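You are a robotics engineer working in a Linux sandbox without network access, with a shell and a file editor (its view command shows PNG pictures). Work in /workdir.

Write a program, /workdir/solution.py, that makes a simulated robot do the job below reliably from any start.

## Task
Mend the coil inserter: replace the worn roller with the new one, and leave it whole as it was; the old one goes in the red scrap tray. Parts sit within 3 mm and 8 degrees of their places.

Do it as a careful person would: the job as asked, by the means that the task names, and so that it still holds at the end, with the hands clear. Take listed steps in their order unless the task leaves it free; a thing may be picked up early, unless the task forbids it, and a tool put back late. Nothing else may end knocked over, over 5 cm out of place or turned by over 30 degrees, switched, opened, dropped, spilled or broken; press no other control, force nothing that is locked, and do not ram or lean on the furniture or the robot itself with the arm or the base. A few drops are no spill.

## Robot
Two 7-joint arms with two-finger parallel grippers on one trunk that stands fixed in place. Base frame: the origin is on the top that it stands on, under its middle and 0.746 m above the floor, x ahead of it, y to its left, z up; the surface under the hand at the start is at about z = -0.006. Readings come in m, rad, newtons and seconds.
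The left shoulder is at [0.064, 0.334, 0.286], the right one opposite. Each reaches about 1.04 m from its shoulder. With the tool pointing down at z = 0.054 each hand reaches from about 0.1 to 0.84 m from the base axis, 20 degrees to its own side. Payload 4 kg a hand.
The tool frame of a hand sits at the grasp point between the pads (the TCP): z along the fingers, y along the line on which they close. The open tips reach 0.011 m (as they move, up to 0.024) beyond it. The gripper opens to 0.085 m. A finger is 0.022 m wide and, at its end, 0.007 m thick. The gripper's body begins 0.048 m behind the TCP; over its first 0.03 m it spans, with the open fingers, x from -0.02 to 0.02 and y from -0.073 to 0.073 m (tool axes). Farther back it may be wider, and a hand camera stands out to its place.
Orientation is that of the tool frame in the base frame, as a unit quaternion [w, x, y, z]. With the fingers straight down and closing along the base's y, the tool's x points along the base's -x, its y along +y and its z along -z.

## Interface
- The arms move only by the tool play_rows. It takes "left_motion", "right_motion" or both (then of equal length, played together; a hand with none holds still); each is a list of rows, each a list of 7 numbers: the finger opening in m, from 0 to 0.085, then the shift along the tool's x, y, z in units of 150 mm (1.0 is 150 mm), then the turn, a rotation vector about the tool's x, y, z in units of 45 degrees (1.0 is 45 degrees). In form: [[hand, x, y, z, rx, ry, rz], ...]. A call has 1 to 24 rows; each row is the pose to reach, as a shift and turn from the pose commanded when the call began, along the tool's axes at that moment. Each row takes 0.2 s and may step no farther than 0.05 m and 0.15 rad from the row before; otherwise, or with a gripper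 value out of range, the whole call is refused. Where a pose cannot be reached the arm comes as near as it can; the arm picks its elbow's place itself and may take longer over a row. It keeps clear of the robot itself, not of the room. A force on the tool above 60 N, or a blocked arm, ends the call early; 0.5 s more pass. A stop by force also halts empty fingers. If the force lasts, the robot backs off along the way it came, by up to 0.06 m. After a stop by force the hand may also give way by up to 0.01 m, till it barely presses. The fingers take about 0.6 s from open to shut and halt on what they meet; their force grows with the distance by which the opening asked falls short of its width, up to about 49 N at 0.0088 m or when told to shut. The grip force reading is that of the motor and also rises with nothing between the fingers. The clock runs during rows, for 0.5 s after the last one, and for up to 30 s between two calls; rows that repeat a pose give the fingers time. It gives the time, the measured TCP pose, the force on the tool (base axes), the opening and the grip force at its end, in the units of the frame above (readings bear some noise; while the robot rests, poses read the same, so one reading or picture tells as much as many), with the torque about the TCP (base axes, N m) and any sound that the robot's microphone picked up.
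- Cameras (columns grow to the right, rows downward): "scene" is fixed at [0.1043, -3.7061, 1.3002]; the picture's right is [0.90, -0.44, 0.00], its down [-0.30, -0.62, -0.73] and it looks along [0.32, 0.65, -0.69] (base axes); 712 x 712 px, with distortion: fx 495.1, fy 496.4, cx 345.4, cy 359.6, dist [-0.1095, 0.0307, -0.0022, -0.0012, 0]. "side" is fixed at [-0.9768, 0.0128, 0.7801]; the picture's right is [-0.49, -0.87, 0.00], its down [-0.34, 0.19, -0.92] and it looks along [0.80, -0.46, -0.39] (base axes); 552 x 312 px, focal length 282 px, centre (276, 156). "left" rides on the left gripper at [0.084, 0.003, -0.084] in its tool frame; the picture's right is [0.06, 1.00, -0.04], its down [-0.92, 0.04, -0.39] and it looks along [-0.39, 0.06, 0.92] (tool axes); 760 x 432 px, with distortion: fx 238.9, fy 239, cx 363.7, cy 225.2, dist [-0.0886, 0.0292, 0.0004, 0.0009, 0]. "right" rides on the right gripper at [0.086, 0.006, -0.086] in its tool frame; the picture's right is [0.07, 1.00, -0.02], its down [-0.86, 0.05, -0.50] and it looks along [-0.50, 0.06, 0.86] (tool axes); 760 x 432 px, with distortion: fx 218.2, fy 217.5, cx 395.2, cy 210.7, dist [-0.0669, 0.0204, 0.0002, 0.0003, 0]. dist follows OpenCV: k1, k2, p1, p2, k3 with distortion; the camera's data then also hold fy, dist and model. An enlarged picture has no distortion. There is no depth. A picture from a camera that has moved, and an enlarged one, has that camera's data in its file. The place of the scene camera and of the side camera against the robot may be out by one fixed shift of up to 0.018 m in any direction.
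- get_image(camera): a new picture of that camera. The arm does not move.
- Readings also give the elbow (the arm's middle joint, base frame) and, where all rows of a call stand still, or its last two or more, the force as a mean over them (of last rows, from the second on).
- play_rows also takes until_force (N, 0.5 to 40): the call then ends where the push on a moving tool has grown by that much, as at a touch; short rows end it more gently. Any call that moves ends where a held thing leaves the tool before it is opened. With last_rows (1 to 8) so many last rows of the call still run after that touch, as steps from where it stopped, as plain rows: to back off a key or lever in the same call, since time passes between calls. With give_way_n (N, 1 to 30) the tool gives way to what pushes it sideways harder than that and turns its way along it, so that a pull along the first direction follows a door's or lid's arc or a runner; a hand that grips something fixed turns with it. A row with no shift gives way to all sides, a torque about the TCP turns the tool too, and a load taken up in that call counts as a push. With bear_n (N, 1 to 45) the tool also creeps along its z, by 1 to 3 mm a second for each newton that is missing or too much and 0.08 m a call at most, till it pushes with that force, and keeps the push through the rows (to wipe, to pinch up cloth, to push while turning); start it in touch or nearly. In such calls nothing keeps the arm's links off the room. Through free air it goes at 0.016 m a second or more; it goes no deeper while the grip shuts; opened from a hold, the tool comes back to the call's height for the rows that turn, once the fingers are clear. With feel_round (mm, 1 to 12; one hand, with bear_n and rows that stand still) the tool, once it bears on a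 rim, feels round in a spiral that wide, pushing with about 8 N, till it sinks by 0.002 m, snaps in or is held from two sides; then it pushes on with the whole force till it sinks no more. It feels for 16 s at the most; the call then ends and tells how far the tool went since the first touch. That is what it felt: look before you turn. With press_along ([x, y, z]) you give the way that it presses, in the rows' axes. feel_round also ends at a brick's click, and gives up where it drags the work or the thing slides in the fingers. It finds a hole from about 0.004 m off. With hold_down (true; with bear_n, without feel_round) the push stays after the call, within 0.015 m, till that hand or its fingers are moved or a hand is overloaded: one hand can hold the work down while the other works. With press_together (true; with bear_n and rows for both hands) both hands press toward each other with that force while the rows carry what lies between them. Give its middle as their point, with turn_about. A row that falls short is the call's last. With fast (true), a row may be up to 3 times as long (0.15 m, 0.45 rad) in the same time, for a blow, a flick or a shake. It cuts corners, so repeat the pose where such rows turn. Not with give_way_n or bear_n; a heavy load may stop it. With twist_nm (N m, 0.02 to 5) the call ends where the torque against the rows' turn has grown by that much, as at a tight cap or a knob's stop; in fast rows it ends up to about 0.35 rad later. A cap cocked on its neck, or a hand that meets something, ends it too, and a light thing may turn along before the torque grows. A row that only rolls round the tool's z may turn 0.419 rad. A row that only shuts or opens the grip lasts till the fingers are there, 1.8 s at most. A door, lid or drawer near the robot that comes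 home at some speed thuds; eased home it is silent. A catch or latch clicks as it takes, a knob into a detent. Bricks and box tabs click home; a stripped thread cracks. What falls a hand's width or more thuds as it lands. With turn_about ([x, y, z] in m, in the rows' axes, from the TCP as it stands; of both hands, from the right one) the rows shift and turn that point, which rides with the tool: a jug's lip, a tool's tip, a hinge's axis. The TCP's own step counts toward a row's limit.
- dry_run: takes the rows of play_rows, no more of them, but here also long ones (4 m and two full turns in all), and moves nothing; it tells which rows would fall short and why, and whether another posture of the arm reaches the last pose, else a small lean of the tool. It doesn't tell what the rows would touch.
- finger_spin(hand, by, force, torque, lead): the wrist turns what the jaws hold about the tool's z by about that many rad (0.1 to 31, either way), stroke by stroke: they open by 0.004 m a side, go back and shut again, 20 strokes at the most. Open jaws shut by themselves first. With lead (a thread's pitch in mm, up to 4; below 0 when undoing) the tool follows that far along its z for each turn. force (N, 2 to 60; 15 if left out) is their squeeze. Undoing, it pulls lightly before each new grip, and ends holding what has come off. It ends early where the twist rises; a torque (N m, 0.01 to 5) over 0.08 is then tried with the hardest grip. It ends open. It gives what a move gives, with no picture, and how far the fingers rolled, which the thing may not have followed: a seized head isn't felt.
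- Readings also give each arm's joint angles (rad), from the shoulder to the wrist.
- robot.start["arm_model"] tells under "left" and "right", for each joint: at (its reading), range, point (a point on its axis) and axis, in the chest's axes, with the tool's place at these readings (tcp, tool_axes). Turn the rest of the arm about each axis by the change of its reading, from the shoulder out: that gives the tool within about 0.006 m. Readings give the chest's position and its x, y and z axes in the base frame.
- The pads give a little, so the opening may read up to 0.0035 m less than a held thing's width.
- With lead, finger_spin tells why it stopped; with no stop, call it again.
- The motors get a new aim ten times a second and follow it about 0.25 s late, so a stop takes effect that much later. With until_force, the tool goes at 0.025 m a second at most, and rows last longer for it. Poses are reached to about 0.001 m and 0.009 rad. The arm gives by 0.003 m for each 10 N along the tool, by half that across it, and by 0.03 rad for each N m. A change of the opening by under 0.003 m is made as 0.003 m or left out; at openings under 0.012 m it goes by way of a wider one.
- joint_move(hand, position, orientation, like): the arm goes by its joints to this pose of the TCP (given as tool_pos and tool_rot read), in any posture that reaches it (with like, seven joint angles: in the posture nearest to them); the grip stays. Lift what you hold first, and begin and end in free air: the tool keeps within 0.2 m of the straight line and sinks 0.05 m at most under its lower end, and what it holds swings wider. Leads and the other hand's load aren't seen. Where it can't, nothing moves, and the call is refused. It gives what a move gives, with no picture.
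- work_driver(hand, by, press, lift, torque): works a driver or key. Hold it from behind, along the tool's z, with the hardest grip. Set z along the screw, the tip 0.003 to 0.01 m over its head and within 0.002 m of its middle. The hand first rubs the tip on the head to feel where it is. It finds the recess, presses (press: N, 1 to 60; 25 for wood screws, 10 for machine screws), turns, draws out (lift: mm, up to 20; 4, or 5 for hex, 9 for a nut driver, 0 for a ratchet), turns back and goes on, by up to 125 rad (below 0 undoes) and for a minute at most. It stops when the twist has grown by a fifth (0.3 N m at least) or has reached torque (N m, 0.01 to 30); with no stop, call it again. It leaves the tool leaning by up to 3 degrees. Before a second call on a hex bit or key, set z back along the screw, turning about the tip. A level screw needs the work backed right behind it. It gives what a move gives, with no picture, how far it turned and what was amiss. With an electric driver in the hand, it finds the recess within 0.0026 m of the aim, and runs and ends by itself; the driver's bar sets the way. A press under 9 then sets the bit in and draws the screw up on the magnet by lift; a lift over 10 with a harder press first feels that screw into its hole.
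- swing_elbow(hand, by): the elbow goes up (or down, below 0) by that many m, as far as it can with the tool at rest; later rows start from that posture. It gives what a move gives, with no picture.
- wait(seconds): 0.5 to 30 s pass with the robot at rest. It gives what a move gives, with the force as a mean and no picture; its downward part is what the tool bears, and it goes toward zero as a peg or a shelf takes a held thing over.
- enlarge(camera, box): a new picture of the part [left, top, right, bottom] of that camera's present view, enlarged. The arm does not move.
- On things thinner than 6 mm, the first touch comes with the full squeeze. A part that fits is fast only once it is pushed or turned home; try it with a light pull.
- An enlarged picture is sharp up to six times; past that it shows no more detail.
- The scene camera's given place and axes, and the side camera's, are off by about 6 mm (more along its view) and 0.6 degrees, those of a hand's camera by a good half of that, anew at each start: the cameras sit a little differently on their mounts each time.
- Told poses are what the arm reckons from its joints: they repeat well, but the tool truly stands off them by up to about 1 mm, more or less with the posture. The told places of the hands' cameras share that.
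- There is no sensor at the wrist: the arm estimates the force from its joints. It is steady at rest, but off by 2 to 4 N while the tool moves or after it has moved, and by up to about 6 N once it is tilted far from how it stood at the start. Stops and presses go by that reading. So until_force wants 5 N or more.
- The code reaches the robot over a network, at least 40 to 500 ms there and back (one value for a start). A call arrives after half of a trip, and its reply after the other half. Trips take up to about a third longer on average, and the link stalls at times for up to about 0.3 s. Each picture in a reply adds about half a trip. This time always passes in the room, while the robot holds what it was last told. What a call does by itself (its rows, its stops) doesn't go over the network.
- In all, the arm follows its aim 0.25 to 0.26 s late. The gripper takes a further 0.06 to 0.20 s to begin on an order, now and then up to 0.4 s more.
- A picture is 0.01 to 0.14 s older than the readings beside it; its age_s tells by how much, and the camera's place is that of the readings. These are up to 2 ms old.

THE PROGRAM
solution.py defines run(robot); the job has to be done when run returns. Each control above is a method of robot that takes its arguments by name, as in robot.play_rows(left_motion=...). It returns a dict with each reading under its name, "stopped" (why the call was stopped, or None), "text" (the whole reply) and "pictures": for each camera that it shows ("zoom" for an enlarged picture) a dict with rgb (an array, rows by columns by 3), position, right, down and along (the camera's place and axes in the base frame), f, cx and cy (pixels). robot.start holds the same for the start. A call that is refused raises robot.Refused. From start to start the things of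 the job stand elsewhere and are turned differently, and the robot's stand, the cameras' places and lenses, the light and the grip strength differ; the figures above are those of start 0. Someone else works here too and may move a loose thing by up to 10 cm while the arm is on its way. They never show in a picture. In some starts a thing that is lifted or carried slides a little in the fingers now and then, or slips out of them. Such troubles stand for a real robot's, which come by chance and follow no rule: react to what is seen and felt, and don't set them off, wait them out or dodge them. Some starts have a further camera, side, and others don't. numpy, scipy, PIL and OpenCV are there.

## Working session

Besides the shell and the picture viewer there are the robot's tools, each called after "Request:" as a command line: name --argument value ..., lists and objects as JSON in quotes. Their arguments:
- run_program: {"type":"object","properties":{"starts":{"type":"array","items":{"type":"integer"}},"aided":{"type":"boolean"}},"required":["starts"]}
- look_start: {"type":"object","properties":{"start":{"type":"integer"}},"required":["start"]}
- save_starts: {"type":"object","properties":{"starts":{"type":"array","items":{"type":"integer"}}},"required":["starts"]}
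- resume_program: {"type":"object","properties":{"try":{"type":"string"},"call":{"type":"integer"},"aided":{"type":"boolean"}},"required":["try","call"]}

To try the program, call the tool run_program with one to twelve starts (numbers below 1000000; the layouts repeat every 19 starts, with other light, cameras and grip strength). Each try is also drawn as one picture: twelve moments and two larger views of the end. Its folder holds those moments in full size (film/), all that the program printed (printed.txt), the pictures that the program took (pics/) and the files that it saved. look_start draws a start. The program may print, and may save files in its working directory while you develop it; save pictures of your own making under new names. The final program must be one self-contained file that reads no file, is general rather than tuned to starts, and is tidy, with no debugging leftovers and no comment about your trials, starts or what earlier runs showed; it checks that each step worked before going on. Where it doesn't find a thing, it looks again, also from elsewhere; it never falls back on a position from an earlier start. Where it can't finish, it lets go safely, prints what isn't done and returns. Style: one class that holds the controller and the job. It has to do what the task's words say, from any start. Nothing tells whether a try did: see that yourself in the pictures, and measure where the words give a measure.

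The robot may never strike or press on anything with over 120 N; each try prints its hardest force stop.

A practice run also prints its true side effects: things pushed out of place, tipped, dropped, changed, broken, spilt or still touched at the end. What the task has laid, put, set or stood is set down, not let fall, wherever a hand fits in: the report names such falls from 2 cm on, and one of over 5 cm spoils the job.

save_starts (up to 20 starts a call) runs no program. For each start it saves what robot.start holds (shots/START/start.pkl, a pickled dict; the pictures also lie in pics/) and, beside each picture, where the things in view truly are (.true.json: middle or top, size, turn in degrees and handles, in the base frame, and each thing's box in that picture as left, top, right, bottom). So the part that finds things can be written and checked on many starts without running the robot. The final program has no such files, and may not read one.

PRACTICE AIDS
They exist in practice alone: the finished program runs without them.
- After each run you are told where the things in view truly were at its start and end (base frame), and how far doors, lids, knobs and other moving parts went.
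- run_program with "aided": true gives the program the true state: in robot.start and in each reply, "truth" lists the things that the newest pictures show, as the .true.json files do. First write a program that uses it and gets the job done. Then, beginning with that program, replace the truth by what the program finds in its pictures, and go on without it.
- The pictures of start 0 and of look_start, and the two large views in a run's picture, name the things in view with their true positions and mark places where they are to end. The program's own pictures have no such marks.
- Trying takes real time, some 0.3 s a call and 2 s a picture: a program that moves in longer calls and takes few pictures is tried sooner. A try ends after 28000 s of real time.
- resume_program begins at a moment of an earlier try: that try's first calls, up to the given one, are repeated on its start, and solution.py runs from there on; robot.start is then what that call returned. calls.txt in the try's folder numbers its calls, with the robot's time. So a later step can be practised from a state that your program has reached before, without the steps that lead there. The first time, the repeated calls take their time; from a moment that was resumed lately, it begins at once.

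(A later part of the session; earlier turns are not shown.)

```bash
cd /workdir; cat dev/job.py | sed -n 1,520p
```

```text
class RollerChange:
    """Drives one arm at a time through the repair.

    A step that goes wrong raises RuntimeError and is tried again from a fresh look;
    LookupError means that the job can't go on. A part is astray while its place is unknown.
    """

    def __init__(self, robot):
        self.robot = robot
        self.state = robot.start
        self.arms = [self.make_arm(name) for name in ("left", "right")]
        self.sounds = []
        self.bumps = []
        self.bench = 0.0
        self.machine = None
        self.scale = 1.0
        self.load = None
        self.in_hand = None
        self.clips = [self.make_part("bearing clip", CLIP, seat, True, dullness,
                                     bar_score(0.038, 0.023, 0.006)) for seat in CLIP_SEATS]
        self.worn = self.make_part("worn roller", WORN_ROLLER, (0, 0, 0), True, darkness,
                                   groove_score)
        self.new = self.make_part("new roller", NEW_ROLLER, (0, 0, 0), False, orangeness,
                                  bar_score(0.155, 0.038, 0.006))
        self.tray = self.make_part("scrap tray", TRAY, None, False, redness,
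                                   bar_score(0.245, 0.095, 0.012))
        self.parts = (*self.clips, self.worn, self.new)
        self.heights = np.zeros((CHART_SIZE, CHART_SIZE), np.float32)
        self.chart()

    def make_arm(self, name):
        model, tool = self.state["arm_model"][name], self.tool(name)
        joints = np.array(model["point"] + [model["tcp"]])[[1, 3, 5, 7]]
        shoulder = joints[0] + self.state["chest position"]
        lens = camera_view(self.state["pictures"][name])
        lens.eye, lens.axes = apply(inv(tool), lens.eye), tool[:3, :3].T @ lens.axes
        return SimpleNamespace(name=name, shoulder=shoulder, side=np.sign(shoulder[1]),
                               links=norm(np.diff(joints, axis=0), axis=1), aim=tool,
                               opening=OPEN, lens=lens, camera_error=np.zeros(3), dead_ends=[])

    @staticmethod
    def make_part(name, shape, seat, seated, tint, detector):
        return SimpleNamespace(name=name, shape=shape, roller=shape[0][0] is DRUM, seat=seat,
                               seated=seated, astray=not seated, tint=tint, detector=detector,
                               pose=None, size=np.ones(3), misses=[], doubted=False)

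    # ------------------------------------------------------------------------ where things are

    def reading(self, name):
        return self.state[f"{self.arm.name}_{name}"]

    def tool(self, name=None):
        name = name or self.arm.name
        turn = Rotation.from_quat(np.roll(self.state[name + "_tool_rot"], -1))
        return frame(self.state[name + "_tool_pos"], turn.as_rotvec())

    def is_at(self, pose):
        return distance(pose, self.tool()) < 0.006 and angle(pose, self.tool()) < 0.04

    def seat(self, part):
        return self.machine @ frame(self.scale * np.array(part.seat))

    def work_area(self):
        """The middle of the bench in front of the inserter."""
        return apply(self.machine, (0, -0.11, -AXLE_HEIGHT * self.scale))

    @staticmethod
    def solids(part, pose):
        return [apply(pose, solid * part.size) for solid, _ in part.shape]

    @staticmethod
    def ways_round(part, pose):
        """The pose and those in which the part fills the same space."""
        rolls = (0,) if part.shape is CLIP else np.radians((0, -12, 12, -24, 24))
        return [pose @ flip @ frame(turn=(roll, 0, 0))
                for flip in (frame(), HALF_TURN) for roll in rolls]

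    def above_bench(self, part, pose):
        return np.concatenate(self.solids(part, pose))[:, 2].min() - self.bench

    def on_bench(self, part, pose):
        return raised(pose, -self.above_bench(part, pose))

    def in_tray(self, part):
        points = np.concatenate(self.solids(part, inv(self.tray.pose) @ part.pose))
        within = np.abs(points[:, :2]) < (TRAY_SIZE * self.tray.size)[:2] / 2
        return within.all() and part.pose[2, 3] - self.bench < TRAY_FLOOR + 0.024

    def in_machine(self, part, pose):
        """Whether the part would reach into the inserter's body at that pose."""
        core = np.linspace(0, 0.6 * part.shape[0][0][::5] * part.size, 3).reshape(-1, 3)
        core = apply(inv(self.machine) @ pose, core) / self.scale
        return any(((core > box.min(0)) & (core < box.max(0))).all(1).any() for box in BODY)

    def chart(self, handled=None):
        """Map how high the known things stand, all but the part that is being handled."""
        solids = [block((0.11, 0.11, 0), (*foot[:2], 0.3))
                  for foot in [np.zeros(2)] + [arm.shoulder for arm in self.arms]] + self.bumps
        if self.machine is not None:
            solids += [apply(self.machine, solid) for solid in BACKDROP]
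            solids += [apply(self.machine, solid * self.scale) for solid in BODY + BEARINGS]
            solids += [solid for part in self.parts if part is not handled and not part.astray
                       for solid in self.solids(part, part.pose)]
        if not self.tray.astray:
            solids += [apply(self.tray.pose, wall * self.tray.size) for wall in TRAY_WALLS]
        self.heights[:] = self.bench
        for solid in sorted(solids, key=lambda points: points[:, 2].max()):
            cv2.fillConvexPoly(self.heights, cv2.convexHull(chart_cells(solid)), solid[:, 2].max())

    def ground(self, points):
        """The charted height under each point."""
        columns, rows = np.clip(chart_cells(points), 0, CHART_SIZE - 1).T
        return self.heights[rows, columns]

    def intrusion(self, pose, opening):
        """How deep the hand would reach into the charted things."""
        points = apply(pose, hand_points(round(opening, 3)))
        return max(0, (self.ground(points) - points[:, 2]).max())

    # ------------------------------------------------------------------------ reach

    @staticmethod
    def posture(arm, pose):
        """With the elbow up: the wrist's distance, the elbow's place and the joints' angles."""
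        upper, fore, hand = arm.links
        wrist = pose[:3, 3] - hand * pose[:3, 2] - arm.shoulder
        reach, azimuth = norm(wrist), np.arctan2(wrist[1], wrist[0])
        bend = np.arccos(np.clip((reach ** 2 - upper ** 2 - fore ** 2) / (2 * upper * fore), -1, 1))
        lean = np.arccos(wrist[2] / reach) - np.arctan2(np.sin(bend), upper / fore + np.cos(bend))
        upper_arm, forearm = Rotation.from_euler(
            "ZY", ((azimuth, lean), (azimuth, lean + bend))).as_matrix()
        x, y, z = forearm[:, 2] @ pose[:3, :3]
        inward, sideways, _ = pose[:3, 2] @ forearm
        flex, twist = np.arccos(np.clip(z, -1, 1)), np.arctan2(-y, x)
        swivel = np.arctan2(sideways, inward)
        joints = [-arm.side * azimuth, lean, 0, bend, arm.side * swivel, flex, arm.side * twist]
        return SimpleNamespace(reach=reach, elbow=arm.shoulder + upper * upper_arm[:, 2],
                               swivel=swivel, flex=flex, twist=twist, joints=np.array(joints))

    def strain(self, arm, pose, opening=0.045):
        """How awkward a tool pose is for an arm; infinite if it is out of the question."""
        cost = np.arccos(np.clip(-pose[2, 2], -1, 1))
        if cost > np.radians(66):
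            return np.inf
        level_twist = self.posture(arm, hand_pose(pose[:3, 3], hand_angles(pose)[0])).twist
        for stop in (pose, raised(pose, max(0, self.bench + CLEAR_HEIGHT - pose[2, 3]))):
            posture = self.posture(arm, stop)
            room = min(posture.reach - WRIST_REACH[0], WRIST_REACH[1] - posture.reach)
            twists = np.abs((posture.twist, level_twist, posture.twist - level_twist))
            if not (room > 0.01 and 0.45 < posture.flex < 1.95
                    and abs(posture.swivel) < 1.9 and twists.max() < 2.9):
                return np.inf
            cost += 8 * max(0, 0.04 - room) + 0.4 * max(0, twists[0] - 2)
        cost += sum(max(0, 8 - 16 * angle(pose, end))
                    for end in arm.dead_ends if distance(pose, end) < 0.12)
        other = self.arms[arm is self.arms[0]]
        hand = apply(pose, [(0, 0, -0.1), (0, 0, -0.2), (0, 0, -arm.links[2])])
        intrusion = self.intrusion(pose, opening)
        room = norm((hand - other.shoulder)[:, :2], axis=1).min()
        if intrusion > 0.004 or room < 0.16:
            return np.inf
        behind_trunk = hand[-1, 0] < 0.05 and arm.side * hand[-1, 1] < 0.1
        cost += 100 * intrusion + 20 * max(0, 0.2 - room) + 2 * behind_trunk
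        turn = abs(posture.twist - self.posture(arm, arm.aim).twist)
        return cost + (0.02 * turn if arm is self.arm else 0.1)

    def easiest(self, poses, arms, limit=np.inf, opening=0.045):
        """The arm and the pose, of those given, with the least strain."""
        options = [(arm, pose) for arm in arms for pose in poses]
        costs = [self.strain(*option, opening) for option in options]
        return options[np.argmin(costs)] if min(costs, default=np.inf) < limit else None

    def efforts(self, arm, part, in_hand, goals):
        """How awkward it is to bring a part, so held, to each of the goals."""
        return np.array([self.strain(arm, goal @ inv(in_hand)) + distance(part.pose, goal)
                         + 0.05 * angle(part.pose, goal) for goal in goals])

    # ------------------------------------------------------------------------ moving

    def above(self, pose, height):
        """The pose that much higher. Empty fingers come and go square to their closing line."""
        up = np.array((0, 0, 1)) if self.load else facing(pose[:3, 1], (0, 0, 1))[:, 0]
        return frame(up * height / up[2]) @ pose

    def drive(self, poses, until_force=None):
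        """Play the poses, one a row. Tells whether a touch from below ended the move."""
        arm = self.arm
        options = {"until_force": until_force} if until_force else {}
        for first in range(0, len(poses), 24):
            steps = [inv(arm.aim) @ pose for pose in poses[first:first + 24]]
            rows = [np.r_[arm.opening, step[:3, 3] / 0.15,
                          Rotation.from_matrix(step[:3, :3]).as_rotvec() / (np.pi / 4)].tolist()
                    for step in steps]
            self.state = self.robot.play_rows(**{arm.name + "_motion": rows}, **options)
            self.sounds.append(str(self.state.get("heard", "")))
            arm.aim, stopped = arm.aim @ steps[-1], self.state["stopped"] or ""
            touched = "as was asked" in stopped
            if stopped:
                arm.aim = self.above(arm.aim, self.tool()[2, 3] - arm.aim[2, 3])
                if not touched or distance(arm.aim, self.tool()) > 0.003:
                    arm.aim = self.tool()
            elif "out of reach" in self.state["text"] and not self.is_at(arm.aim):
                arm.aim = self.tool()
            if self.load and (self.reading("gripper_width") < 0.005 or "left the tool" in stopped):
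                self.lose_load()
            if touched:
                return True
            if stopped:
                raise RuntimeError(stopped)
        return False

    def lose_load(self):
        part, self.load = self.load, None
        part.pose, part.seated, part.astray = self.tool() @ self.in_hand, False, True
        raise RuntimeError(f"the {part.name} has slipped out of the fingers")

    def fingers(self, opening):
        self.arm.opening = min(float(opening), OPEN)
        self.drive([self.arm.aim])

    def rise(self, height, step=0.03, until_force=None):
        heights = np.linspace(0, height, int(np.ceil(abs(height) / step)) + 1)[1:]
        return self.drive([self.above(self.arm.aim, one) for one in heights], until_force)

    def within_reach(self, pose):
        """The pose, moved level toward or away from the shoulder as far as the arm needs it."""
        arm, pose = self.arm, pose.copy()
        wrist = pose[:3, 3] - arm.links[2] * pose[:3, 2] - arm.shoulder
        limits = np.sqrt(np.maximum(np.square(WRIST_REACH) - wrist[2] ** 2, 0))
        pose[:2, 3] += wrist[:2] * (np.clip(norm(wrist[:2]), *limits) / norm(wrist[:2]) - 1)
        return pose

    def round_posts(self, track):
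        """A level track, bent between its ends to keep away from the trunk and the arm's base."""
        for post, berth in (((0, 0), 0.13), (self.arm.shoulder[:2], 0.21)):
            radii = norm(track - post, axis=1)
            room = np.minimum(*(radii[end] + norm(track - track[end], axis=1) for end in (0, -1)))
            track = post + (track - post) * np.maximum(np.minimum(room, berth) / radii, 1)[:, None]
        return track

    def passing_height(self, pose):
        """How high the tool has to pass there. A load is carried no higher than it needs."""
        if not self.load:
            return self.bench + CLEAR_HEIGHT
        load = np.concatenate(self.solids(self.load, frame()))[::3]
        load[:, 0] *= np.resize((1, 0.8, 1, 0.6, 1, 0.4, 0.2), len(load))
        points = apply(pose, np.r_[hand_points(0.04), apply(self.in_hand, load)])
        around = list(itertools.product((-0.014, 0, 0.014), (-0.014, 0, 0.014), (0,)))
        points = (points[:, None] + around).reshape(-1, 3)
        tops = np.maximum(self.ground(points), self.bench + CLUTTER_HEIGHT)
        return min(pose[2, 3] + (tops + 0.012 - points[:, 2]).max(), self.bench + CLEAR_HEIGHT)

    def route(self, goal):
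        """Poses up, across and down to the goal; the hand turns upright, as its wrist allows."""
        arm, ways = self.arm, []
        twists = (arm.side * self.reading("joint angles")[6], self.posture(arm, goal).twist)
        for pose, twist in zip((arm.aim, goal), twists):
            x, y, _ = pose[:3, 3] - arm.shoulder
            angles, expected = hand_angles(pose), np.arctan2(y, x) + np.pi - twist
            angles[0] += 2 * np.pi * np.round((expected - angles[0]) / (2 * np.pi))
            ways.append(np.r_[pose[:3, 3], angles])
        if norm((ways[1] - ways[0]) * (1, 1, 0, 0.1, 0.1, 0.1)) > 0.04:
            stops = [ways[0], *(way * (1, 1, 1, 1, 0, 0) for way in ways), ways[1]]
            across = np.concatenate([
                np.linspace(start, end, int(norm((end - start) * (100, 100, 0, 10, 10, 10))) + 1)
                for start, end in zip(stops, stops[1:])])
            across[:, :2] = self.round_posts(across[:, :2])
            heights = np.maximum(across[:, 2], [self.passing_height(hand_pose(way[:3], *way[3:]))
                                                for way in across])
            steps = np.arange(len(across))
            across[:, 2] = (heights - 0.01 * np.abs(steps - steps[:, None])).max(axis=1)
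            ways[1:1] = across
        poses = [self.within_reach(hand_pose(way[:3], *way[3:]))
                 for start, end in zip(ways, ways[1:])
                 for way in np.linspace(start, end, int(norm((end - start)[:3]) / 0.003) + 6)]
        rows = [arm.aim]
        for last, pose in zip(poses, poses[1:]):
            if distance(pose, rows[-1]) > (0.022 if self.load else 0.035) \
                    or angle(pose, rows[-1]) > 0.14:
                rows.append(last)
        return rows + poses[-1:]

    def travel(self, goal):
        """Go to a pose through free air with the elbow up; if the arm can't, it comes back."""
        arm, rows = self.arm, self.route(goal)
        for first in range(1, len(rows), 24):
            leg = rows[first:first + 24]
            self.drive(leg)
            if not self.arrive(leg[-1]):
                arm.dead_ends.append(goal)
                self.retrace(rows[:first + 24])
                self.untangle()
                raise RuntimeError("the arm fell short of its goal")
            if norm(self.reading("elbow") - self.posture(arm, arm.aim).elbow) > 0.1:
                self.state = self.robot.swing_elbow(hand=arm.name, by=0.2)

    def arrive(self, goal):
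        """Let the tool settle at a goal and take up a small error; tells whether it is there."""
        if distance(goal, self.tool()) > 0.0025:
            self.drive([self.arm.aim] * 2)
        if 0.0025 < distance(goal, self.tool()) < 0.012 and angle(goal, self.tool()) < 0.1:
            self.arm.aim = self.tool()
            self.drive([goal] * 2)
        return self.is_at(goal)

    def retrace(self, rows):
        """Go back along the rows from where the arm has stuck."""
        here = self.arm.aim
        passed = np.argmin([distance(here, row) + angle(here, row) / 4 for row in rows])
        step = inv(here) @ rows[passed]
        shift, turn = step[:3, 3], Rotation.from_matrix(step[:3, :3]).as_rotvec()
        onto_route = [here @ frame(shift * k / 4, turn * k / 4) for k in (1, 2, 3)]
        self.drive(onto_route + rows[passed::-1])

    def lower(self, goal, beyond):
        """Feel down toward the goal and a little beyond; tells how far above it the tool ends."""
        for force in (TOUCH, TOUCH + 3):
            top = self.arm.aim[2, 3] - goal[2, 3]
            heights = np.r_[np.arange(top, 0.006, -0.005)[1:],
                            np.arange(min(top, 0.006), -beyond, -0.0015), -beyond, -beyond]
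            touched = self.drive([self.above(goal, height) for height in heights], force)
            gap = self.tool()[2, 3] - goal[2, 3]
            if not touched or gap < 0.002:
                break
        return gap

    def stand_by(self):
        """Fold the arm up by its shoulder, as far to its own side as the wall leaves room."""
        arm, spot = self.arm, None
        for azimuth in arm.side * np.radians(range(-20, 71, 10)):
            trial = arm.shoulder + 0.225 * np.array((np.cos(azimuth), np.sin(azimuth), 0))
            if spot is not None and (self.machine is None
                                     or apply(inv(self.machine), trial)[1] > WALL_LINE - 0.1):
                break
            spot, yaw = trial, azimuth + arm.side * np.pi / 2
        self.travel(hand_pose((*spot[:2], self.bench + SURVEY_HEIGHT), yaw))

    def untangle(self):
        """If the joints have wound themselves up, set them right, well above the bench."""
        arm = self.arm
        if np.abs(self.posture(arm, arm.aim).joints - self.reading("joint angles")).max() > 1.6:
            self.rise(max(0.001, self.bench + SEARCH_HEIGHT - arm.aim[2, 3]))
            self.state = self.robot.joint_move(
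                hand=arm.name, position=list(self.reading("tool_pos")),
                orientation=list(self.reading("tool_rot")),
                like=self.posture(arm, self.tool()).joints.tolist())
            arm.aim = self.tool()

    def switch_to(self, arm):
        if arm is not self.arm:
            self.stand_by()
            self.arm = arm

    # ------------------------------------------------------------------------ looking

    def zoom_box(self, solids, margin):
        """The part of the hand's picture that shows the solids, if it is worth enlarging."""
        lens = self.arm.lens
        points = apply(inv(self.tool()), np.concatenate(solids)) - self.arm.camera_error
        pixels = project(lens, points)
        border = margin * lens.focal / np.median((points - lens.eye) @ lens.axes[:, 2])
        low = np.maximum(pixels.min(axis=0) - border, 0)
        high = np.minimum(pixels.max(axis=0) + border, lens.extent)
        if (high - low > 20).all() and (high - low < 0.75 * lens.extent).all():
            return [int(side) for side in (*low, *high)]
        return None

    def look(self, solids=None, margin=0.015):
        """A view from the working hand, enlarged to the given solids where that shows more."""
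        name, tool = self.arm.name, self.tool()
        box = solids and self.zoom_box(solids, margin)
        if box:
            view = camera_view(self.robot.enlarge(camera=name, box=box)["pictures"]["zoom"])
        else:
            view = camera_view(self.robot.get_image(camera=name)["pictures"][name])
        view.eye += tool[:3, :3] @ self.arm.camera_error
        view.covers = [apply(tool, one) for one in gripper_solids(self.reading("gripper_width"))]
        if self.load:
            view.covers += self.solids(self.load, tool @ self.in_hand)
        return view

    def hover(self, point, height, last_eye=None):
        """Bring a hand camera to where it sees the point, from another side than last_eye did.

        Tells whether there is such a place.
        """
        def anew(pose):
            rays = np.array((apply(pose, self.arm.lens.eye), last_eye)) - point
            return rays[0] @ rays[1] < 0.96 * norm(rays, axis=1).prod()

        blinkered = self.load and self.load.shape is not CLIP
        for height, aside in itertools.product((height, SURVEY_HEIGHT), (0, 0.5)[bool(blinkered):]):
            poses = [hand_pose((*point[:2], self.bench + height), yaw)
                     @ frame((0, side * (height + 0.08), 0))
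                     for yaw in np.arange(12) * np.pi / 6 for side in {-aside, aside}]
            choice = self.easiest([pose for pose in poses if last_eye is None or anew(pose)],
                                  [self.arm] if self.load else self.arms, 0.8)
            if choice:
                self.switch_to(choice[0])
                if not self.load:
                    self.arm.opening = OPEN
                self.travel(choice[1])
                return True
        return False

    def calibrate_camera(self):
        """Measure how far the camera sits off its told place, from the open fingers' pads."""
        shape = pad_shape(self.reading("gripper_width"))
        results = []
        for shift in ((0, 0, 0), (0.025, 0.025, 0.02), (0, -0.05, 0), (-0.025, 0.025, -0.02)):
            if any(shift):
                self.travel(frame(shift) @ self.arm.aim)
            tool = self.tool()
            view = self.look([apply(tool, solid) for solid, _ in shape], 0.01)
            view.covers = []
            found = fit([view], shape, tool, np.ones(3), (0.011,) * 3, (0, 0, 0))
            results.append((found.support, (inv(found.pose) @ tool)[:3, 3]))
            if found.support > 0.75:
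                break
        support, error = max(results, key=lambda result: result[0])
        if support > 0.45:
            self.arm.camera_error = error

    # ------------------------------------------------------------------------ the inserter

    def machine_shape(self):
        shape = list(VENTS)
        for clip in self.clips:
            if clip.seated:
                shape.append((CAP + clip.seat, "dark"))
            else:
                shape += [(prong + clip.seat, "any") for prong in PRONGS]
        return shape

    def place_machine(self, pose):
        self.machine = pose
        for part in self.parts:
            part.size = np.full(3, self.scale)
            if part.seated:
                part.pose = self.seat(part)

    def spot_machine(self):
        """Seek the vents below the hand, and confirm the inserter from a second place."""
        shape, views = self.machine_shape(), [self.look()]
        vents = np.concatenate([solid for solid, _ in VENTS]).mean(axis=0)
        centre = (*self.tool()[:2, 3], self.bench + AXLE_HEIGHT + vents[2])
        fits = [fit(views, shape, pose @ flip @ frame(-vents), np.ones(3),
                    (0.018, 0.01, 0), (0, 0, 0.09), [(0.11,) * 3])
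                for _, pose in scan(views[0], centre, 0.4, darkness, vent_score, 3)
                for flip in (frame(), HALF_TURN)]
        found = max(fits, key=evidence, default=None)
        if found is None or found.support < 0.45:
            return None
        self.travel(frame((-0.03, -0.09, 0)) @ self.arm.aim)
        views.append(self.look([apply(found.pose, solid) for solid, _ in shape], 0.03))
        ray = found.pose[:3, 3] - views[0].eye
        fits = [fit(views, shape, frame(ray * extra) @ found.pose, found.size * (1 + extra),
                    (0.004, 0.004, 0.01), (0, 0, 0.02), [(0.03,) * 3])
                for extra in (-0.035, 0, 0.035)]
        found = max(fits, key=lambda one: one.support)
        return found if found.support > GOOD_FIT else None

    def find_machine(self):
        """Locate the inserter from high up, then measure its pose and scale from two near views."""
        for x, y in ((0.32, -0.06), (0.32, -0.2), (0.4, -0.02), (0.34, -0.36), (0.24, -0.04)):
            self.travel(hand_pose((x, y, SURVEY_HEIGHT), -np.pi / 2))
            found = self.spot_machine()
            if found is None:
                continue
            shape, views = self.machine_shape(), []
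            solids = [apply(found.pose, solid * found.size) for solid, _ in shape]
            for along in (0.06, -0.06):
                place = apply(found.pose, (along, 0, 0.12))
                self.travel(hand_pose(place, heading(found.pose) - np.pi / 2))
                views.append(self.look(solids))
            found = fit(views, shape, found.pose, found.size,
                        (0.012, 0.008, 0.01), (0, 0, 0.03), [(0.03,) * 3])
            if found.support > GOOD_FIT:
                self.scale = found.size[0]
                self.bench = found.pose[2, 3] - AXLE_HEIGHT * self.scale
                self.place_machine(found.pose)
                self.chart()
                return
        raise LookupError("the coil inserter is nowhere to be seen")

    def sight_machine(self):
        """Measure the inserter again as this hand sees it from here, so that its errors cancel."""
        shape = self.machine_shape()
        view = self.look([apply(self.machine, solid * self.scale) for solid, _ in shape])
        found = fit([view], shape, self.machine, np.full(3, self.scale),
                    (0.004, 0.004, 0.004), (0, 0, 0.02))
        if found.support > GOOD_FIT and found.visible > 0.25:
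            self.place_machine(found.pose)

    # ------------------------------------------------------------------------ loose things

    def settled(self, part, pose, eye):
        """The pose seen from the eye, laid level and on the bench where it very nearly is."""
        reach = np.ptp(np.concatenate(self.solids(part, frame())), axis=0) / 2
        up = np.where(np.abs(pose[2, :3]) * reach < 0.002, 0, pose[2, :3])
        pose = pose @ frame(turn=np.cross(up / norm(up), pose[2, :3]))
        gap = self.above_bench(part, pose)
        if -0.012 < gap < 0.003:
            pose[:3, 3] = sighted_at(eye, pose[:3, 3], pose[2, 3] - gap)
        return pose

    def fit_part(self, part, view, pose, shift, turn, axes):
        """Fit what a part's seat leaves in sight. The worn roller is also known by its grooves."""
        shape = part.shape[:1] if part.seated else part.shape
        if shape is CLIP and part is not self.load:
            shape = SHADED_CLIP
        found = fit([view], shape, pose, part.size, shift, turn, axes=axes)
        if part is self.worn:
            both = np.sqrt(found.support * grooved(view, found.pose, part.size))
            found.support = both if part.astray else max(both, found.support)
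        return found

    def match(self, part, view, pose, play, depth):
        """Fit a loose part that lies within play of the pose, and within depth along the sight."""
```

```bash
cd /workdir; cat dev/job.py | sed -n 520,1067p
```

```text
        """Fit a loose part that lies within play of the pose, and within depth along the sight."""
        if part is self.tray:
            grow = 0.12 if part.pose is None else 0.04
            return fit([view], TRAY, pose, part.size, (2 * play, play, 0), (0, 0, 10 * play),
                       [(grow, 0, 0), (0, grow, 0)])
        tilt = 10 * depth
        found = self.fit_part(part, view, pose, (1.5 * play, play, depth),
                              (0, tilt, 0.1) if part.roller else (tilt, tilt, 0.2),
                              facing(pose[:3, 3] - view.eye, pose[:3, 0]))
        found.pose = self.settled(part, found.pose, view.eye)
        found.support *= self.likelihood(part, found.pose)
        return found

    def likelihood(self, part, pose):
        """How credible it is that a part lies at that pose, from 0 to 1."""
        gap = self.above_bench(part, pose)
        if self.in_machine(part, pose) or not -0.001 < gap < 0.11:
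            return 0.0
        if part.seated or part.roller:
            return 1.0
        at_rest = max(frame(turn=rest)[2] @ pose[2] for rest in CLIP_RESTS) > 0.985
        return 0.88 + 0.06 * at_rest + 0.06 * (gap < 0.001)

    def on_sight_line(self, view, spot, heights):
        return [sighted_at(view.eye, spot[:3, 3], self.bench + height) for height in heights]

    def known_clip(self, view, spot):
        return any(in_line(view.eye, spot, clip.pose) for clip in self.clips if not clip.astray)

    def leads(self, part, view, centre):
        """Poses at which the view suggests the part, the likeliest first."""
        radius = view.eye[2] - self.bench
        levels = self.bench + np.array((0.025, 0.065, 0.1) if part.roller else (0.016,))
        spots = [(score, spot) for level in levels for score, spot in
                 scan(view, (*centre[:2], level), radius, part.tint, part.detector, 30)
                 if apply(inv(self.machine), spot[:3, 3])[1] < LEAFLET_LINE]
        if part.shape is CLIP:
            spots = [clip_guesses(view, self.on_sight_line(view, spot, (0.012, 0.06)), self.scale,
                                  CLIP_RESTS)[0]
                     for _, spot in spots
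                     if distance(spot, part.pose) < CLIP_RANGE and not self.known_clip(view, spot)]
        leads = []
        for _, spot in sorted(spots, key=lambda lead: -lead[0]):
            if not any(in_line(view.eye, spot, lead) for lead in leads):
                leads.append(spot)
        return leads[:5]

    def examine(self, part, view, spot):
        """Fits of the part to what the view shows at a spot, the best first."""
        if part.shape is CLIP:
            centres = self.on_sight_line(view, spot, (0.01, 0.025, 0.05, 0.075, 0.1))
            fits = [self.match(part, view, pose, 0.002, 0.016)
                    for tilts in (CLIP_RESTS, CLIP_SLANTS)
                    for _, pose in clip_guesses(view, centres, self.scale, tilts)]
        elif part.roller:
            centres = self.on_sight_line(view, spot, (0.025, 0.055, 0.085))
            fits = [self.match(part, view, pose, 0.012, 0.02)
                    for pose in roller_guesses(view, centres, spot[:3, 0])]
        else:
            fits = [self.match(part, view, self.on_bench(part, spot), 0.012, 0)]
        return sorted((one for one in fits if one.visible > 0.5), key=evidence, reverse=True)

    def sightings(self, part, point):
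        """Look for the part around a point: for each thing that could be it, the good fits."""
        sightings = []
        for spot in self.leads(part, self.look(), point):
            view = self.look(self.solids(part, spot), 0.025)
            fits = self.examine(part, view, spot)[:10]
            if not fits or part.shape is CLIP and self.known_clip(view, fits[0].pose):
                continue
            if fits[0].support > SURE_FIT:
                return [fits] + sightings
            missed = any(in_line(view.eye, fits[0].pose, miss) for miss in part.misses)
            if fits[0].support > FOUND_FIT and not missed:
                sightings.append(fits)
        return sorted(sightings, key=lambda fits: -fits[0].support)

    def locate(self, part):
        """Find a part that is astray. What looks like it has to do so from a second side, too."""
        if not part.astray:
            return
        places = [(apply(self.machine, (x, y, 0)), SURVEY_HEIGHT) for x, y in
                  ((0, -0.08), (0.22, -0.05), (-0.22, -0.08), (0, -0.22), (0, 0.1), (-0.4, -0.05),
                   (0.35, 0.02), (-0.2, 0.06), (-0.2, -0.22), (0.15, 0.04))]
        if part.pose is not None:
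            places[:0] = [(part.pose[:3, 3], height) for height in (SEARCH_HEIGHT, SURVEY_HEIGHT)]
        eye = None
        for point, height in places:
            if not self.hover(point, height, eye):
                continue
            eye = apply(self.tool(), self.arm.lens.eye)
            for fits in self.sightings(part, point):
                height = SURVEY_HEIGHT if part is self.tray else SEARCH_HEIGHT
                if not self.hover(fits[0].pose[:3, 3], height, eye):
                    continue
                view = self.look(self.solids(part, fits[0].pose), 0.03)
                pairs = [(one, self.match(part, view, one.pose, 0.008, 0.012)) for one in fits]
                _, found = max(pairs, key=lambda pair: evidence(pair[0]) * evidence(pair[1]))
                if found.support > FOUND_FIT and found.visible > 0.6:
                    part.pose, part.size, part.astray = found.pose, found.size, False
                    return
        raise LookupError(f"the {part.name} is nowhere to be seen")

    @staticmethod
    def best_slide(part, pose, fit_from):
        """The best fit from the pose or, for a roller, from others along its axis."""
        shifts = (0, -0.018, 0.018, -0.036, 0.036, -0.054, 0.054) if part.roller else (0,)
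        return max((fit_from(pose @ frame((shift, 0, 0))) for shift in shifts),
                   key=lambda one: evidence(one) * one.visible * (1 - 3 * distance(one.pose, pose)))

    def sight(self, part):
        """Measure a part from close by; it has to be where it was last seen."""
        view = self.look(self.solids(part, part.pose))
        found = self.best_slide(part, part.pose,
                                lambda pose: self.match(part, view, pose, 0.006, 0.005))
        if found.support < GOOD_FIT:
            part.misses.append(part.pose)
            part.astray, part.seated = True, False
            raise RuntimeError(f"the {part.name} is not where it was")
        part.pose = found.pose

    def sight_load(self):
        """Measure how the held part lies between the fingers; tells whether it was made out.

        A clip that is held by its sides shows too little of itself to be measured.
        """
        part, tool = self.load, self.tool()
        view = self.look(self.solids(part, tool @ self.in_hand), 0.02)
        view.covers = view.covers[:1]

        def fit_from(pose, turn=0.03):
            return self.fit_part(part, view, pose, (0.012, 0.001, 0.01), (0, turn, 0), tool[:3, :3])

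        found = self.best_slide(part, tool @ self.in_hand, fit_from)
        turned = fit_from(found.pose, 0.25) if part.roller else found
        if turned.support > found.support + 0.06:
            found = turned
        if found.support > GOOD_FIT and self.reading("gripper_width") > 0.02:
            self.in_hand = inv(tool) @ found.pose
        return found.support > GOOD_FIT

    def free_spots(self, clip, count, spacing):
        """Bare places within reach on the bench in front of the inserter, roomy and near first."""
        centre = self.work_area()
        self.chart(clip)
        self.hover(centre, SEARCH_HEIGHT)
        image, valid, grid = plan_view(self.look(), centre, 0.3)
        shade = np.log(image)
        colour = shade - shade.mean(axis=2, keepdims=True)
        bare = valid & (self.ground(grid.reshape(-1, 3)).reshape(valid.shape) < self.bench + 0.001)
        middle = bare & (norm(grid - centre, axis=2) < 0.15)
        if not middle.any():
            return []
        bare &= norm(colour - np.median(colour[middle], axis=0), axis=2) < 0.13
        bare &= cv2.morphologyEx(shade.mean(axis=2), cv2.MORPH_GRADIENT, np.ones((3, 3))) < 0.25
        room = cv2.distanceTransform(np.pad(bare, 1).astype(np.uint8), cv2.DIST_L2, 5)
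        room, grid = room[1:-1:10, 1:-1:10] * PLAN_STEP, grid[::10, ::10]
        merit = np.minimum(room, 0.06) - 0.1 * norm(grid - clip.pose[:3, 3], axis=2)
        merit[(room < 0.035) | (grid[..., 0] < 0.1) | (norm(grid[..., :2], axis=2) < 0.15)] = -1
        spots = []
        while len(spots) < count and merit.max() > -1:
            spot = grid[np.unravel_index(merit.argmax(), merit.shape)]
            merit[norm(grid - spot, axis=2) < spacing] = -1
            poses = [hand_pose(spot + (0, 0, 0.04), yaw) for yaw in (0, 2.1, 4.2)]
            if self.easiest(poses, self.arms, 0.3):
                spots.append(spot)
        return spots

    # ------------------------------------------------------------------------ handling

    def span(self, part, pose, line):
        """The middle of the part along a line, and its width there."""
        solids = self.solids(part, pose)
        along = (np.concatenate(solids[:1] if part.roller else solids) - pose[:3, 3]) @ line
        return pose[:3, 3] + line * (along.min() + along.max()) / 2, np.ptp(along)

    @staticmethod
    def grip_lines(part):
        """The lines on which the fingers can close on the part, each with its drawback."""
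        if part.shape is CLIP:
            return zip(part.pose[:3, :3].T, (0.6, 0, 1))
        level = square_frame(part.pose[:3, 3], part.pose[:3, 0], (0, 0, 1))
        return [((level @ frame(turn=(roll, 0, 0)))[:3, 1], 0)
                for roll in np.radians(range(-36, 37, 12))]

    def place_fingers(self, part, pose, width):
        """Where a hand, turned as in the pose, has most room on the part; also its drawback."""
        pose = pose @ frame((0, 0, (0.008 if part.roller else 0.0045) - fingertip(width)))
        pads = np.concatenate([solid for solid, _ in pad_shape(width + FINGER_PLAY)])
        floor = self.bench + self.above_bench(part, part.pose)
        short = max(0, floor + 0.003 - apply(pose, pads)[:, 2].min()) / -pose[2, 2]
        stride = 0.02 * part.pose[:3, 0] if part.roller else 0.003 * pose[:3, 0]
        options = []
        for along, back in itertools.product(range(-2, 3), (0, 0.004) if part.roller else (0,)):
            grasp = frame(along * stride) @ pose @ frame((0, 0, -max(short, back)))
            drawback = 0.12 * abs(along) + 50 * max(short, back) if short < 0.009 else np.inf
            options.append((drawback + 100 * self.intrusion(grasp, width + FINGER_PLAY),
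                            drawback, grasp))
        return min(options, key=lambda option: option[0])[1:]

    def grasps(self, part):
        """Ways to take the part by two opposite sides: cost, arm, tool pose and width."""
        for (line, cost), side, pitch in itertools.product(
                self.grip_lines(part), (1, -1), np.radians(range(-63, 64, 9))):
            middle, width = self.span(part, part.pose, line)
            x, y, z = side * line
            pose = hand_pose(middle, np.arctan2(-x, y), np.arctan2(z, np.hypot(x, y)), pitch)
            slant = abs(pose[:3, 2] @ part.pose[:3, 0]) if part.roller else 0
            if pose[2, 2] < -0.4 and slant < 0.43:
                drawback, grasp = self.place_fingers(part, pose, width)
                for arm in self.arms:
                    strain = self.strain(arm, grasp, width + FINGER_PLAY)
                    yield cost + drawback + strain, arm, grasp, width

    def plan_grasp(self, part, goals, detours):
        """The arm, grasp and width with which the part is easiest to bring to one of the goals."""
        self.chart(part)
        least, best = np.inf, None
        for cost, arm, grasp, width in sorted(self.grasps(part), key=lambda option: option[0]):
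            if cost >= least:
                break
            cost += min(self.efforts(arm, part, inv(grasp) @ part.pose, goals) + detours)
            if cost < least:
                least, best = cost, (arm, grasp, width)
        return best

    def drag_clear(self, part):
        """Put the fingertips on top of a part that is hemmed in, and drag it to the free side."""
        points = np.linspace(part.pose[:3, 3], self.solids(part, part.pose)[0], 4).reshape(-1, 3)
        opening = 0.016 if part.roller else 0.0
        top = part.pose[2, 3] + ROLLER_RADIUS if part.roller else points[:, 2].max()
        poses = [hand_pose((*part.pose[:2, 3], top), heading(part.pose) + yaw, 0, pitch)
                 @ frame((0, 0, -fingertip(opening))) for pitch in (0, -0.2, 0.2)
                 for yaw in np.radians(range(0, 360, 180 if part.roller else 30))]
        shifts = [0.028 * np.array((np.cos(a), np.sin(a), 0)) for a in np.arange(16) * np.pi / 8]
        free_side = ((self.work_area() - part.pose[:3, 3]) / 350
                     - sum(shift * self.ground(points + shift).mean() for shift in shifts))
        for shift in sorted(shifts, key=lambda shift: -shift @ free_side)[:7]:
            roomy = [pose for pose in poses if not self.intrusion(frame(shift) @ pose, opening)]
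            choice = self.easiest(roomy, self.arms, opening=opening)
            if choice:
                arm, pose = choice
                self.switch_to(arm)
                arm.opening, part.astray = opening, True
                self.travel(raised(pose, 0.02))
                self.lower(pose, 0.01)
                pressed = raised(arm.aim, -0.002)
                self.drive([frame(shift * k / 7) @ pressed for k in range(8)], LIFT)
                return

    def take(self, part, goals, detours=0):
        """Pick the part up so that it can go to one of the goals, unless it is in the hand."""
        if self.load:
            return
        plan = self.plan_grasp(part, goals, detours)
        if plan is None:
            self.bumps.clear()
            if not part.seated:
                self.drag_clear(part)
            raise RuntimeError(f"the fingers had no room at the {part.name}")
        arm, grasp, width = plan
        in_hand = inv(grasp) @ part.pose
        self.switch_to(arm)
        arm.opening = width + FINGER_PLAY
        self.travel(self.above(grasp, 0.08))
        if part.seated:
            self.sight_machine()
        if part.doubted or not part.seated:
            self.sight(part)
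        self.close_on(part, part.pose @ inv(in_hand), width)
        self.lift(part)
        self.bumps.clear()

    def lift(self, part):
        """Lift the gripped part: a loose one gently, a seated one with a growing pull."""
        lowest = self.tool()[2, 3]
        for height in (0.036, 0.012, 0.012, 0.012) if part.seated else (0.024,):
            self.rise(height, 0.004, None if part.seated else LIFT)
            if self.tool()[2, 3] > lowest + 0.015:
                part.seated = False
                return
        self.rise(lowest - self.arm.aim[2, 3], 0.01)
        self.release()
        raise RuntimeError(f"the {part.name} doesn't come free")

    def close_on(self, part, grasp, width):
        """Lower the fingers round the part, shut them and make sure of what they hold.

        A part that can't be made out in them is sought afresh; after that its width has to do.
        """
        self.travel(self.above(grasp, 0.035))
        gap = self.lower(grasp, 0)
        if gap > (0.003 if part.roller else 0.006):
            tips = [solid[:8] for solid in gripper_solids(width + FINGER_PLAY)[1::2]]
            self.bumps += [apply(self.tool(), tip) for tip in tips]
            raise RuntimeError(f"something is in the way of the {part.name}")
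        self.fingers(0)
        self.load, self.in_hand = part, inv(self.above(grasp, gap)) @ part.pose
        self.in_hand[1, 3] -= self.span(part, self.in_hand, np.array((0, 1, 0)))[0][1]
        part.doubted = not (-0.0045 < self.reading("gripper_width") - width < 0.003
                            and (part.seated or self.sight_load() or part.doubted))
        if part.doubted:
            self.load, part.astray = None, not part.seated
            self.fingers(width + FINGER_PLAY)
            raise RuntimeError(f"the fingers missed the {part.name}")

    def release(self):
        """Open the fingers a little and lift them off the part."""
        part, self.load = self.load, None
        part.pose = self.tool() @ self.in_hand
        part.seated = distance(part.pose, self.seat(part)) < 0.005
        self.fingers(self.reading("gripper_width") + 0.008)
        self.rise(0.03, 0.01)
        self.arm.opening = 0.06
        self.rise(0.05)

    def carry(self, goals, height, detours=0):
        """Bring the held part above the goal that is easiest to reach; returns its number."""
        costs = self.efforts(self.arm, self.load, self.in_hand, goals) + detours
        if costs.min() == np.inf:
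            raise RuntimeError(f"the {self.load.name} can't be brought to its place")
        choice = np.argmin(costs)
        self.travel(raised(goals[choice] @ inv(self.in_hand), height))
        return choice

    def bring_down(self, goal, height, slack):
        """Line the held part up at that height above the goal and lower it till it rests there."""
        self.sight_load()
        pose = goal @ inv(self.in_hand)
        self.travel(raised(pose, height))
        if abs(self.lower(pose, slack + 0.003)) > slack:
            raise RuntimeError(f"the {self.load.name} doesn't come to rest where it should")

    def put_back(self):
        """Set a held part down where it was taken from."""
        if self.load:
            self.sight_load()
            pose = self.load.pose @ inv(self.in_hand)
            self.travel(raised(pose, 0.04))
            self.lower(pose, 0.02)
            self.release()

    def insert(self, part, height):
        """Take a part and lower it into its seat, lining both up from just above it."""
        self.take(part, self.ways_round(part, self.seat(part)))
        choice = self.carry(self.ways_round(part, self.seat(part)), height + 0.03)
        self.sight_machine()
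        self.sounds.clear()
        self.bring_down(self.ways_round(part, self.seat(part))[choice], height, 0.004)

    def snapped(self):
        heard = " ".join(self.sounds)
        return max(heard.rfind("snap"), heard.rfind("click")) > heard.rfind("pop")

    def press_home(self, clip):
        """Push on a clip with the shut fingertips, harder and harder till it snaps into its seat.

        The hand gives way to any sideways force, which would tip the clip over.
        """
        top = apply(self.seat(clip), (0, 0, CAP[:, 2].max() * self.scale))
        poses = [hand_pose(top + (0, 0, fingertip(0)), heading(self.machine) + yaw)
                 for yaw in (0, np.pi)]
        choice = self.easiest(poses, [self.arm]) or self.easiest(poses, self.arms)
        if choice is None:
            raise LookupError("no hand can press straight down on the clip")
        arm, pose = choice
        self.switch_to(arm)
        self.fingers(0)
        self.travel(raised(pose, 0.012))
        unloaded = np.array(self.reading("wrist_force"))
        self.lower(pose, 0.006)
        while distance(self.tool(), pose) < 0.005 and distance(self.arm.aim, pose) < 0.05:
            *sideways, push = self.reading("wrist_force") - unloaded
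            if self.snapped() or push > HARDEST_PUSH:
                break
            step = np.r_[GIVE * np.array(sideways), -np.interp(push, (15, 45), (0.004, 0.002))]
            self.drive([frame(step) @ self.arm.aim])
        relief = (pose - self.arm.aim)[:3, 3]
        self.drive([frame(relief * k / 6) @ self.arm.aim for k in range(1, 7)])
        self.rise(0.02, 0.005)
        self.arm.opening = 0.06
        self.rise(0.05)

    def check_seated(self, part):
        """Look at a part that was let go in its seat."""
        part.pose, part.seated = self.seat(part), True
        self.sight(part)
        if distance(part.pose, self.seat(part)) > 0.008:
            raise RuntimeError(f"the {part.name} sits off its place")

    # ------------------------------------------------------------------------ steps

    def get_ready(self):
        for arm in self.arms:
            self.arm = arm
            self.stand_by()
            self.calibrate_camera()

    def find_loose_things(self):
        for arm in self.arms:
            self.switch_to(arm)
        self.locate(self.new)
        self.locate(self.tray)

    def clip_places(self, clip):
        """Poses for a clip on the bare bench, and the effort of getting it upright from each."""
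        fallen = clip.pose[2, 2] < UPRIGHT
        places = [self.on_bench(clip, frame(spot, (0, 0, yaw)) @ frame(turn=rest))
                  for spot in self.free_spots(clip, *((16, 0.055) if fallen else (8, 0.035)))
                  for yaw in heading(self.machine) + np.arange(8) * np.pi / 4
                  for rest in (CLIP_RESTS if fallen else CLIP_RESTS[:1])]
        if not places:
            raise RuntimeError("no bare place for the clip is in sight")
        detours = np.array([0 if place[2, 2] > UPRIGHT else 10 * REGRASP for place in places])
        if fallen:
            strains = np.array([[self.strain(arm, place @ hold) for place in places]
                                for arm in self.arms for hold in CLIP_HOLDS])
            for _ in range(3):
                onward = (strains + detours).min(axis=1, keepdims=True)
                detours = np.minimum(detours, (REGRASP + strains + onward).min(axis=0))
        return places, detours

    def park_clip(self, clip):
        """Move a clip to the bare bench: onto its tongue, or a stage nearer to that."""
        goals, detours = self.clip_places(clip)
        self.take(clip, goals, detours)
        goal = goals[self.carry(goals, 0.035, detours)]
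        self.bring_down(goal, 0.025, 0.008)
        self.release()
        clip.pose = goal
        self.sight(clip)

    def clear_clip(self, clip):
        """See to it that a clip is on the bench, out of the rollers' way."""
        self.locate(clip)
        if self.load or self.in_tray(clip) or self.above_bench(clip, clip.pose) > 0.01:
            self.park_clip(clip)

    def stand_clip(self, clip):
        """See to it that a clip is upright; a fallen one is turned up in stages."""
        self.locate(clip)
        for _ in range(5):
            if clip.pose[2, 2] > UPRIGHT:
                return
            self.park_clip(clip)
        raise RuntimeError("the clip doesn't stay upright")

    def pull_clip(self, clip):
        """Take a clip off. One that falls in by the roller or out of sight is left till later."""
        try:
            self.locate(clip)
        except LookupError:
            return
        if self.load or not DECK_HEIGHT < clip.pose[2, 3] - self.bench < AXLE_HEIGHT:
            self.clear_clip(clip)

    def tray_goals(self):
        middle = raised(self.on_bench(self.worn, self.tray.pose), TRAY_FLOOR)
        return self.ways_round(self.worn, middle)

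    def scrap_worn_roller(self):
        self.tray.astray |= self.worn.astray
        self.locate(self.worn)
        self.locate(self.tray)
        if self.load or not self.in_tray(self.worn):
            self.take(self.worn, self.tray_goals())
            choice = self.carry(self.tray_goals(), 0.04)
            self.sight(self.tray)
            self.bring_down(self.tray_goals()[choice], 0.04, 0.006)
            self.release()
        self.hover(self.tray.pose[:3, 3], SEARCH_HEIGHT)
        self.sight(self.tray)
        self.sight(self.worn)
        if not self.in_tray(self.worn):
            raise RuntimeError("the worn roller doesn't lie in the tray")

    def fit_new_roller(self):
        self.locate(self.new)
        self.insert(self.new, 0.04)
        self.release()
        self.check_seated(self.new)

    def refit_clip(self, clip):
        self.stand_clip(clip)
        self.insert(clip, 0.018)
        self.release()
        self.check_seated(clip)
        if not self.snapped():
            self.press_home(clip)
            self.check_seated(clip)
        if not self.snapped():
            raise RuntimeError("the clip doesn't snap in")

    def back_off(self):
        """Lift the hand after a setback. A load that is caught on something is left there."""
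        height = max(0.001, self.passing_height(self.arm.aim) - self.arm.aim[2, 3])
        if not self.load:
            self.rise(height, 0.01)
        elif self.rise(height, 0.005, LIFT):
            self.release()
        self.arm.aim = self.tool()

    def persist(self, step, *parts):
        """Do a step, and again after a setback; a grip that keeps failing is taken anew."""
        for attempt in range(TRIES):
            try:
                if attempt:
                    self.back_off()
                if attempt % 3 == 0:
                    self.put_back()
                return step(*parts)
            except (RuntimeError, self.robot.Refused) as setback:
                print(f"Trying again: {setback}")
        raise LookupError("it went wrong too often")

    def withdraw(self):
        """Set down whatever is still held and bring the hand clear."""
        try:
            self.persist(self.back_off)
            self.persist(self.stand_by)
        except LookupError:
            print("Not done: drawing the hand back.")

    def run(self):
        first, second = self.clips
        steps = [("check the cameras", self.get_ready),
                 ("find the inserter", self.find_machine),
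                 ("find the new roller and the tray", self.find_loose_things),
                 ("pull the first clip", self.pull_clip, first),
                 ("pull the second clip", self.pull_clip, second),
                 ("lay the worn roller in the scrap tray", self.scrap_worn_roller),
                 ("have the first clip ready", self.clear_clip, first),
                 ("have the second clip ready", self.clear_clip, second),
                 ("fit the new roller", self.fit_new_roller),
                 ("refit the first clip", self.refit_clip, first),
                 ("refit the second clip", self.refit_clip, second)]
        try:
            while steps:
                self.persist(*steps[0][1:])
                del steps[0]
            print("The new roller is in, both clips are home and the worn roller is in the tray.")
        except LookupError as reason:
            print(f"Stopped: {reason}. Not done:", "; ".join(step[0] for step in steps))
        self.withdraw()


def run(robot):
    RollerChange(robot).run()
```

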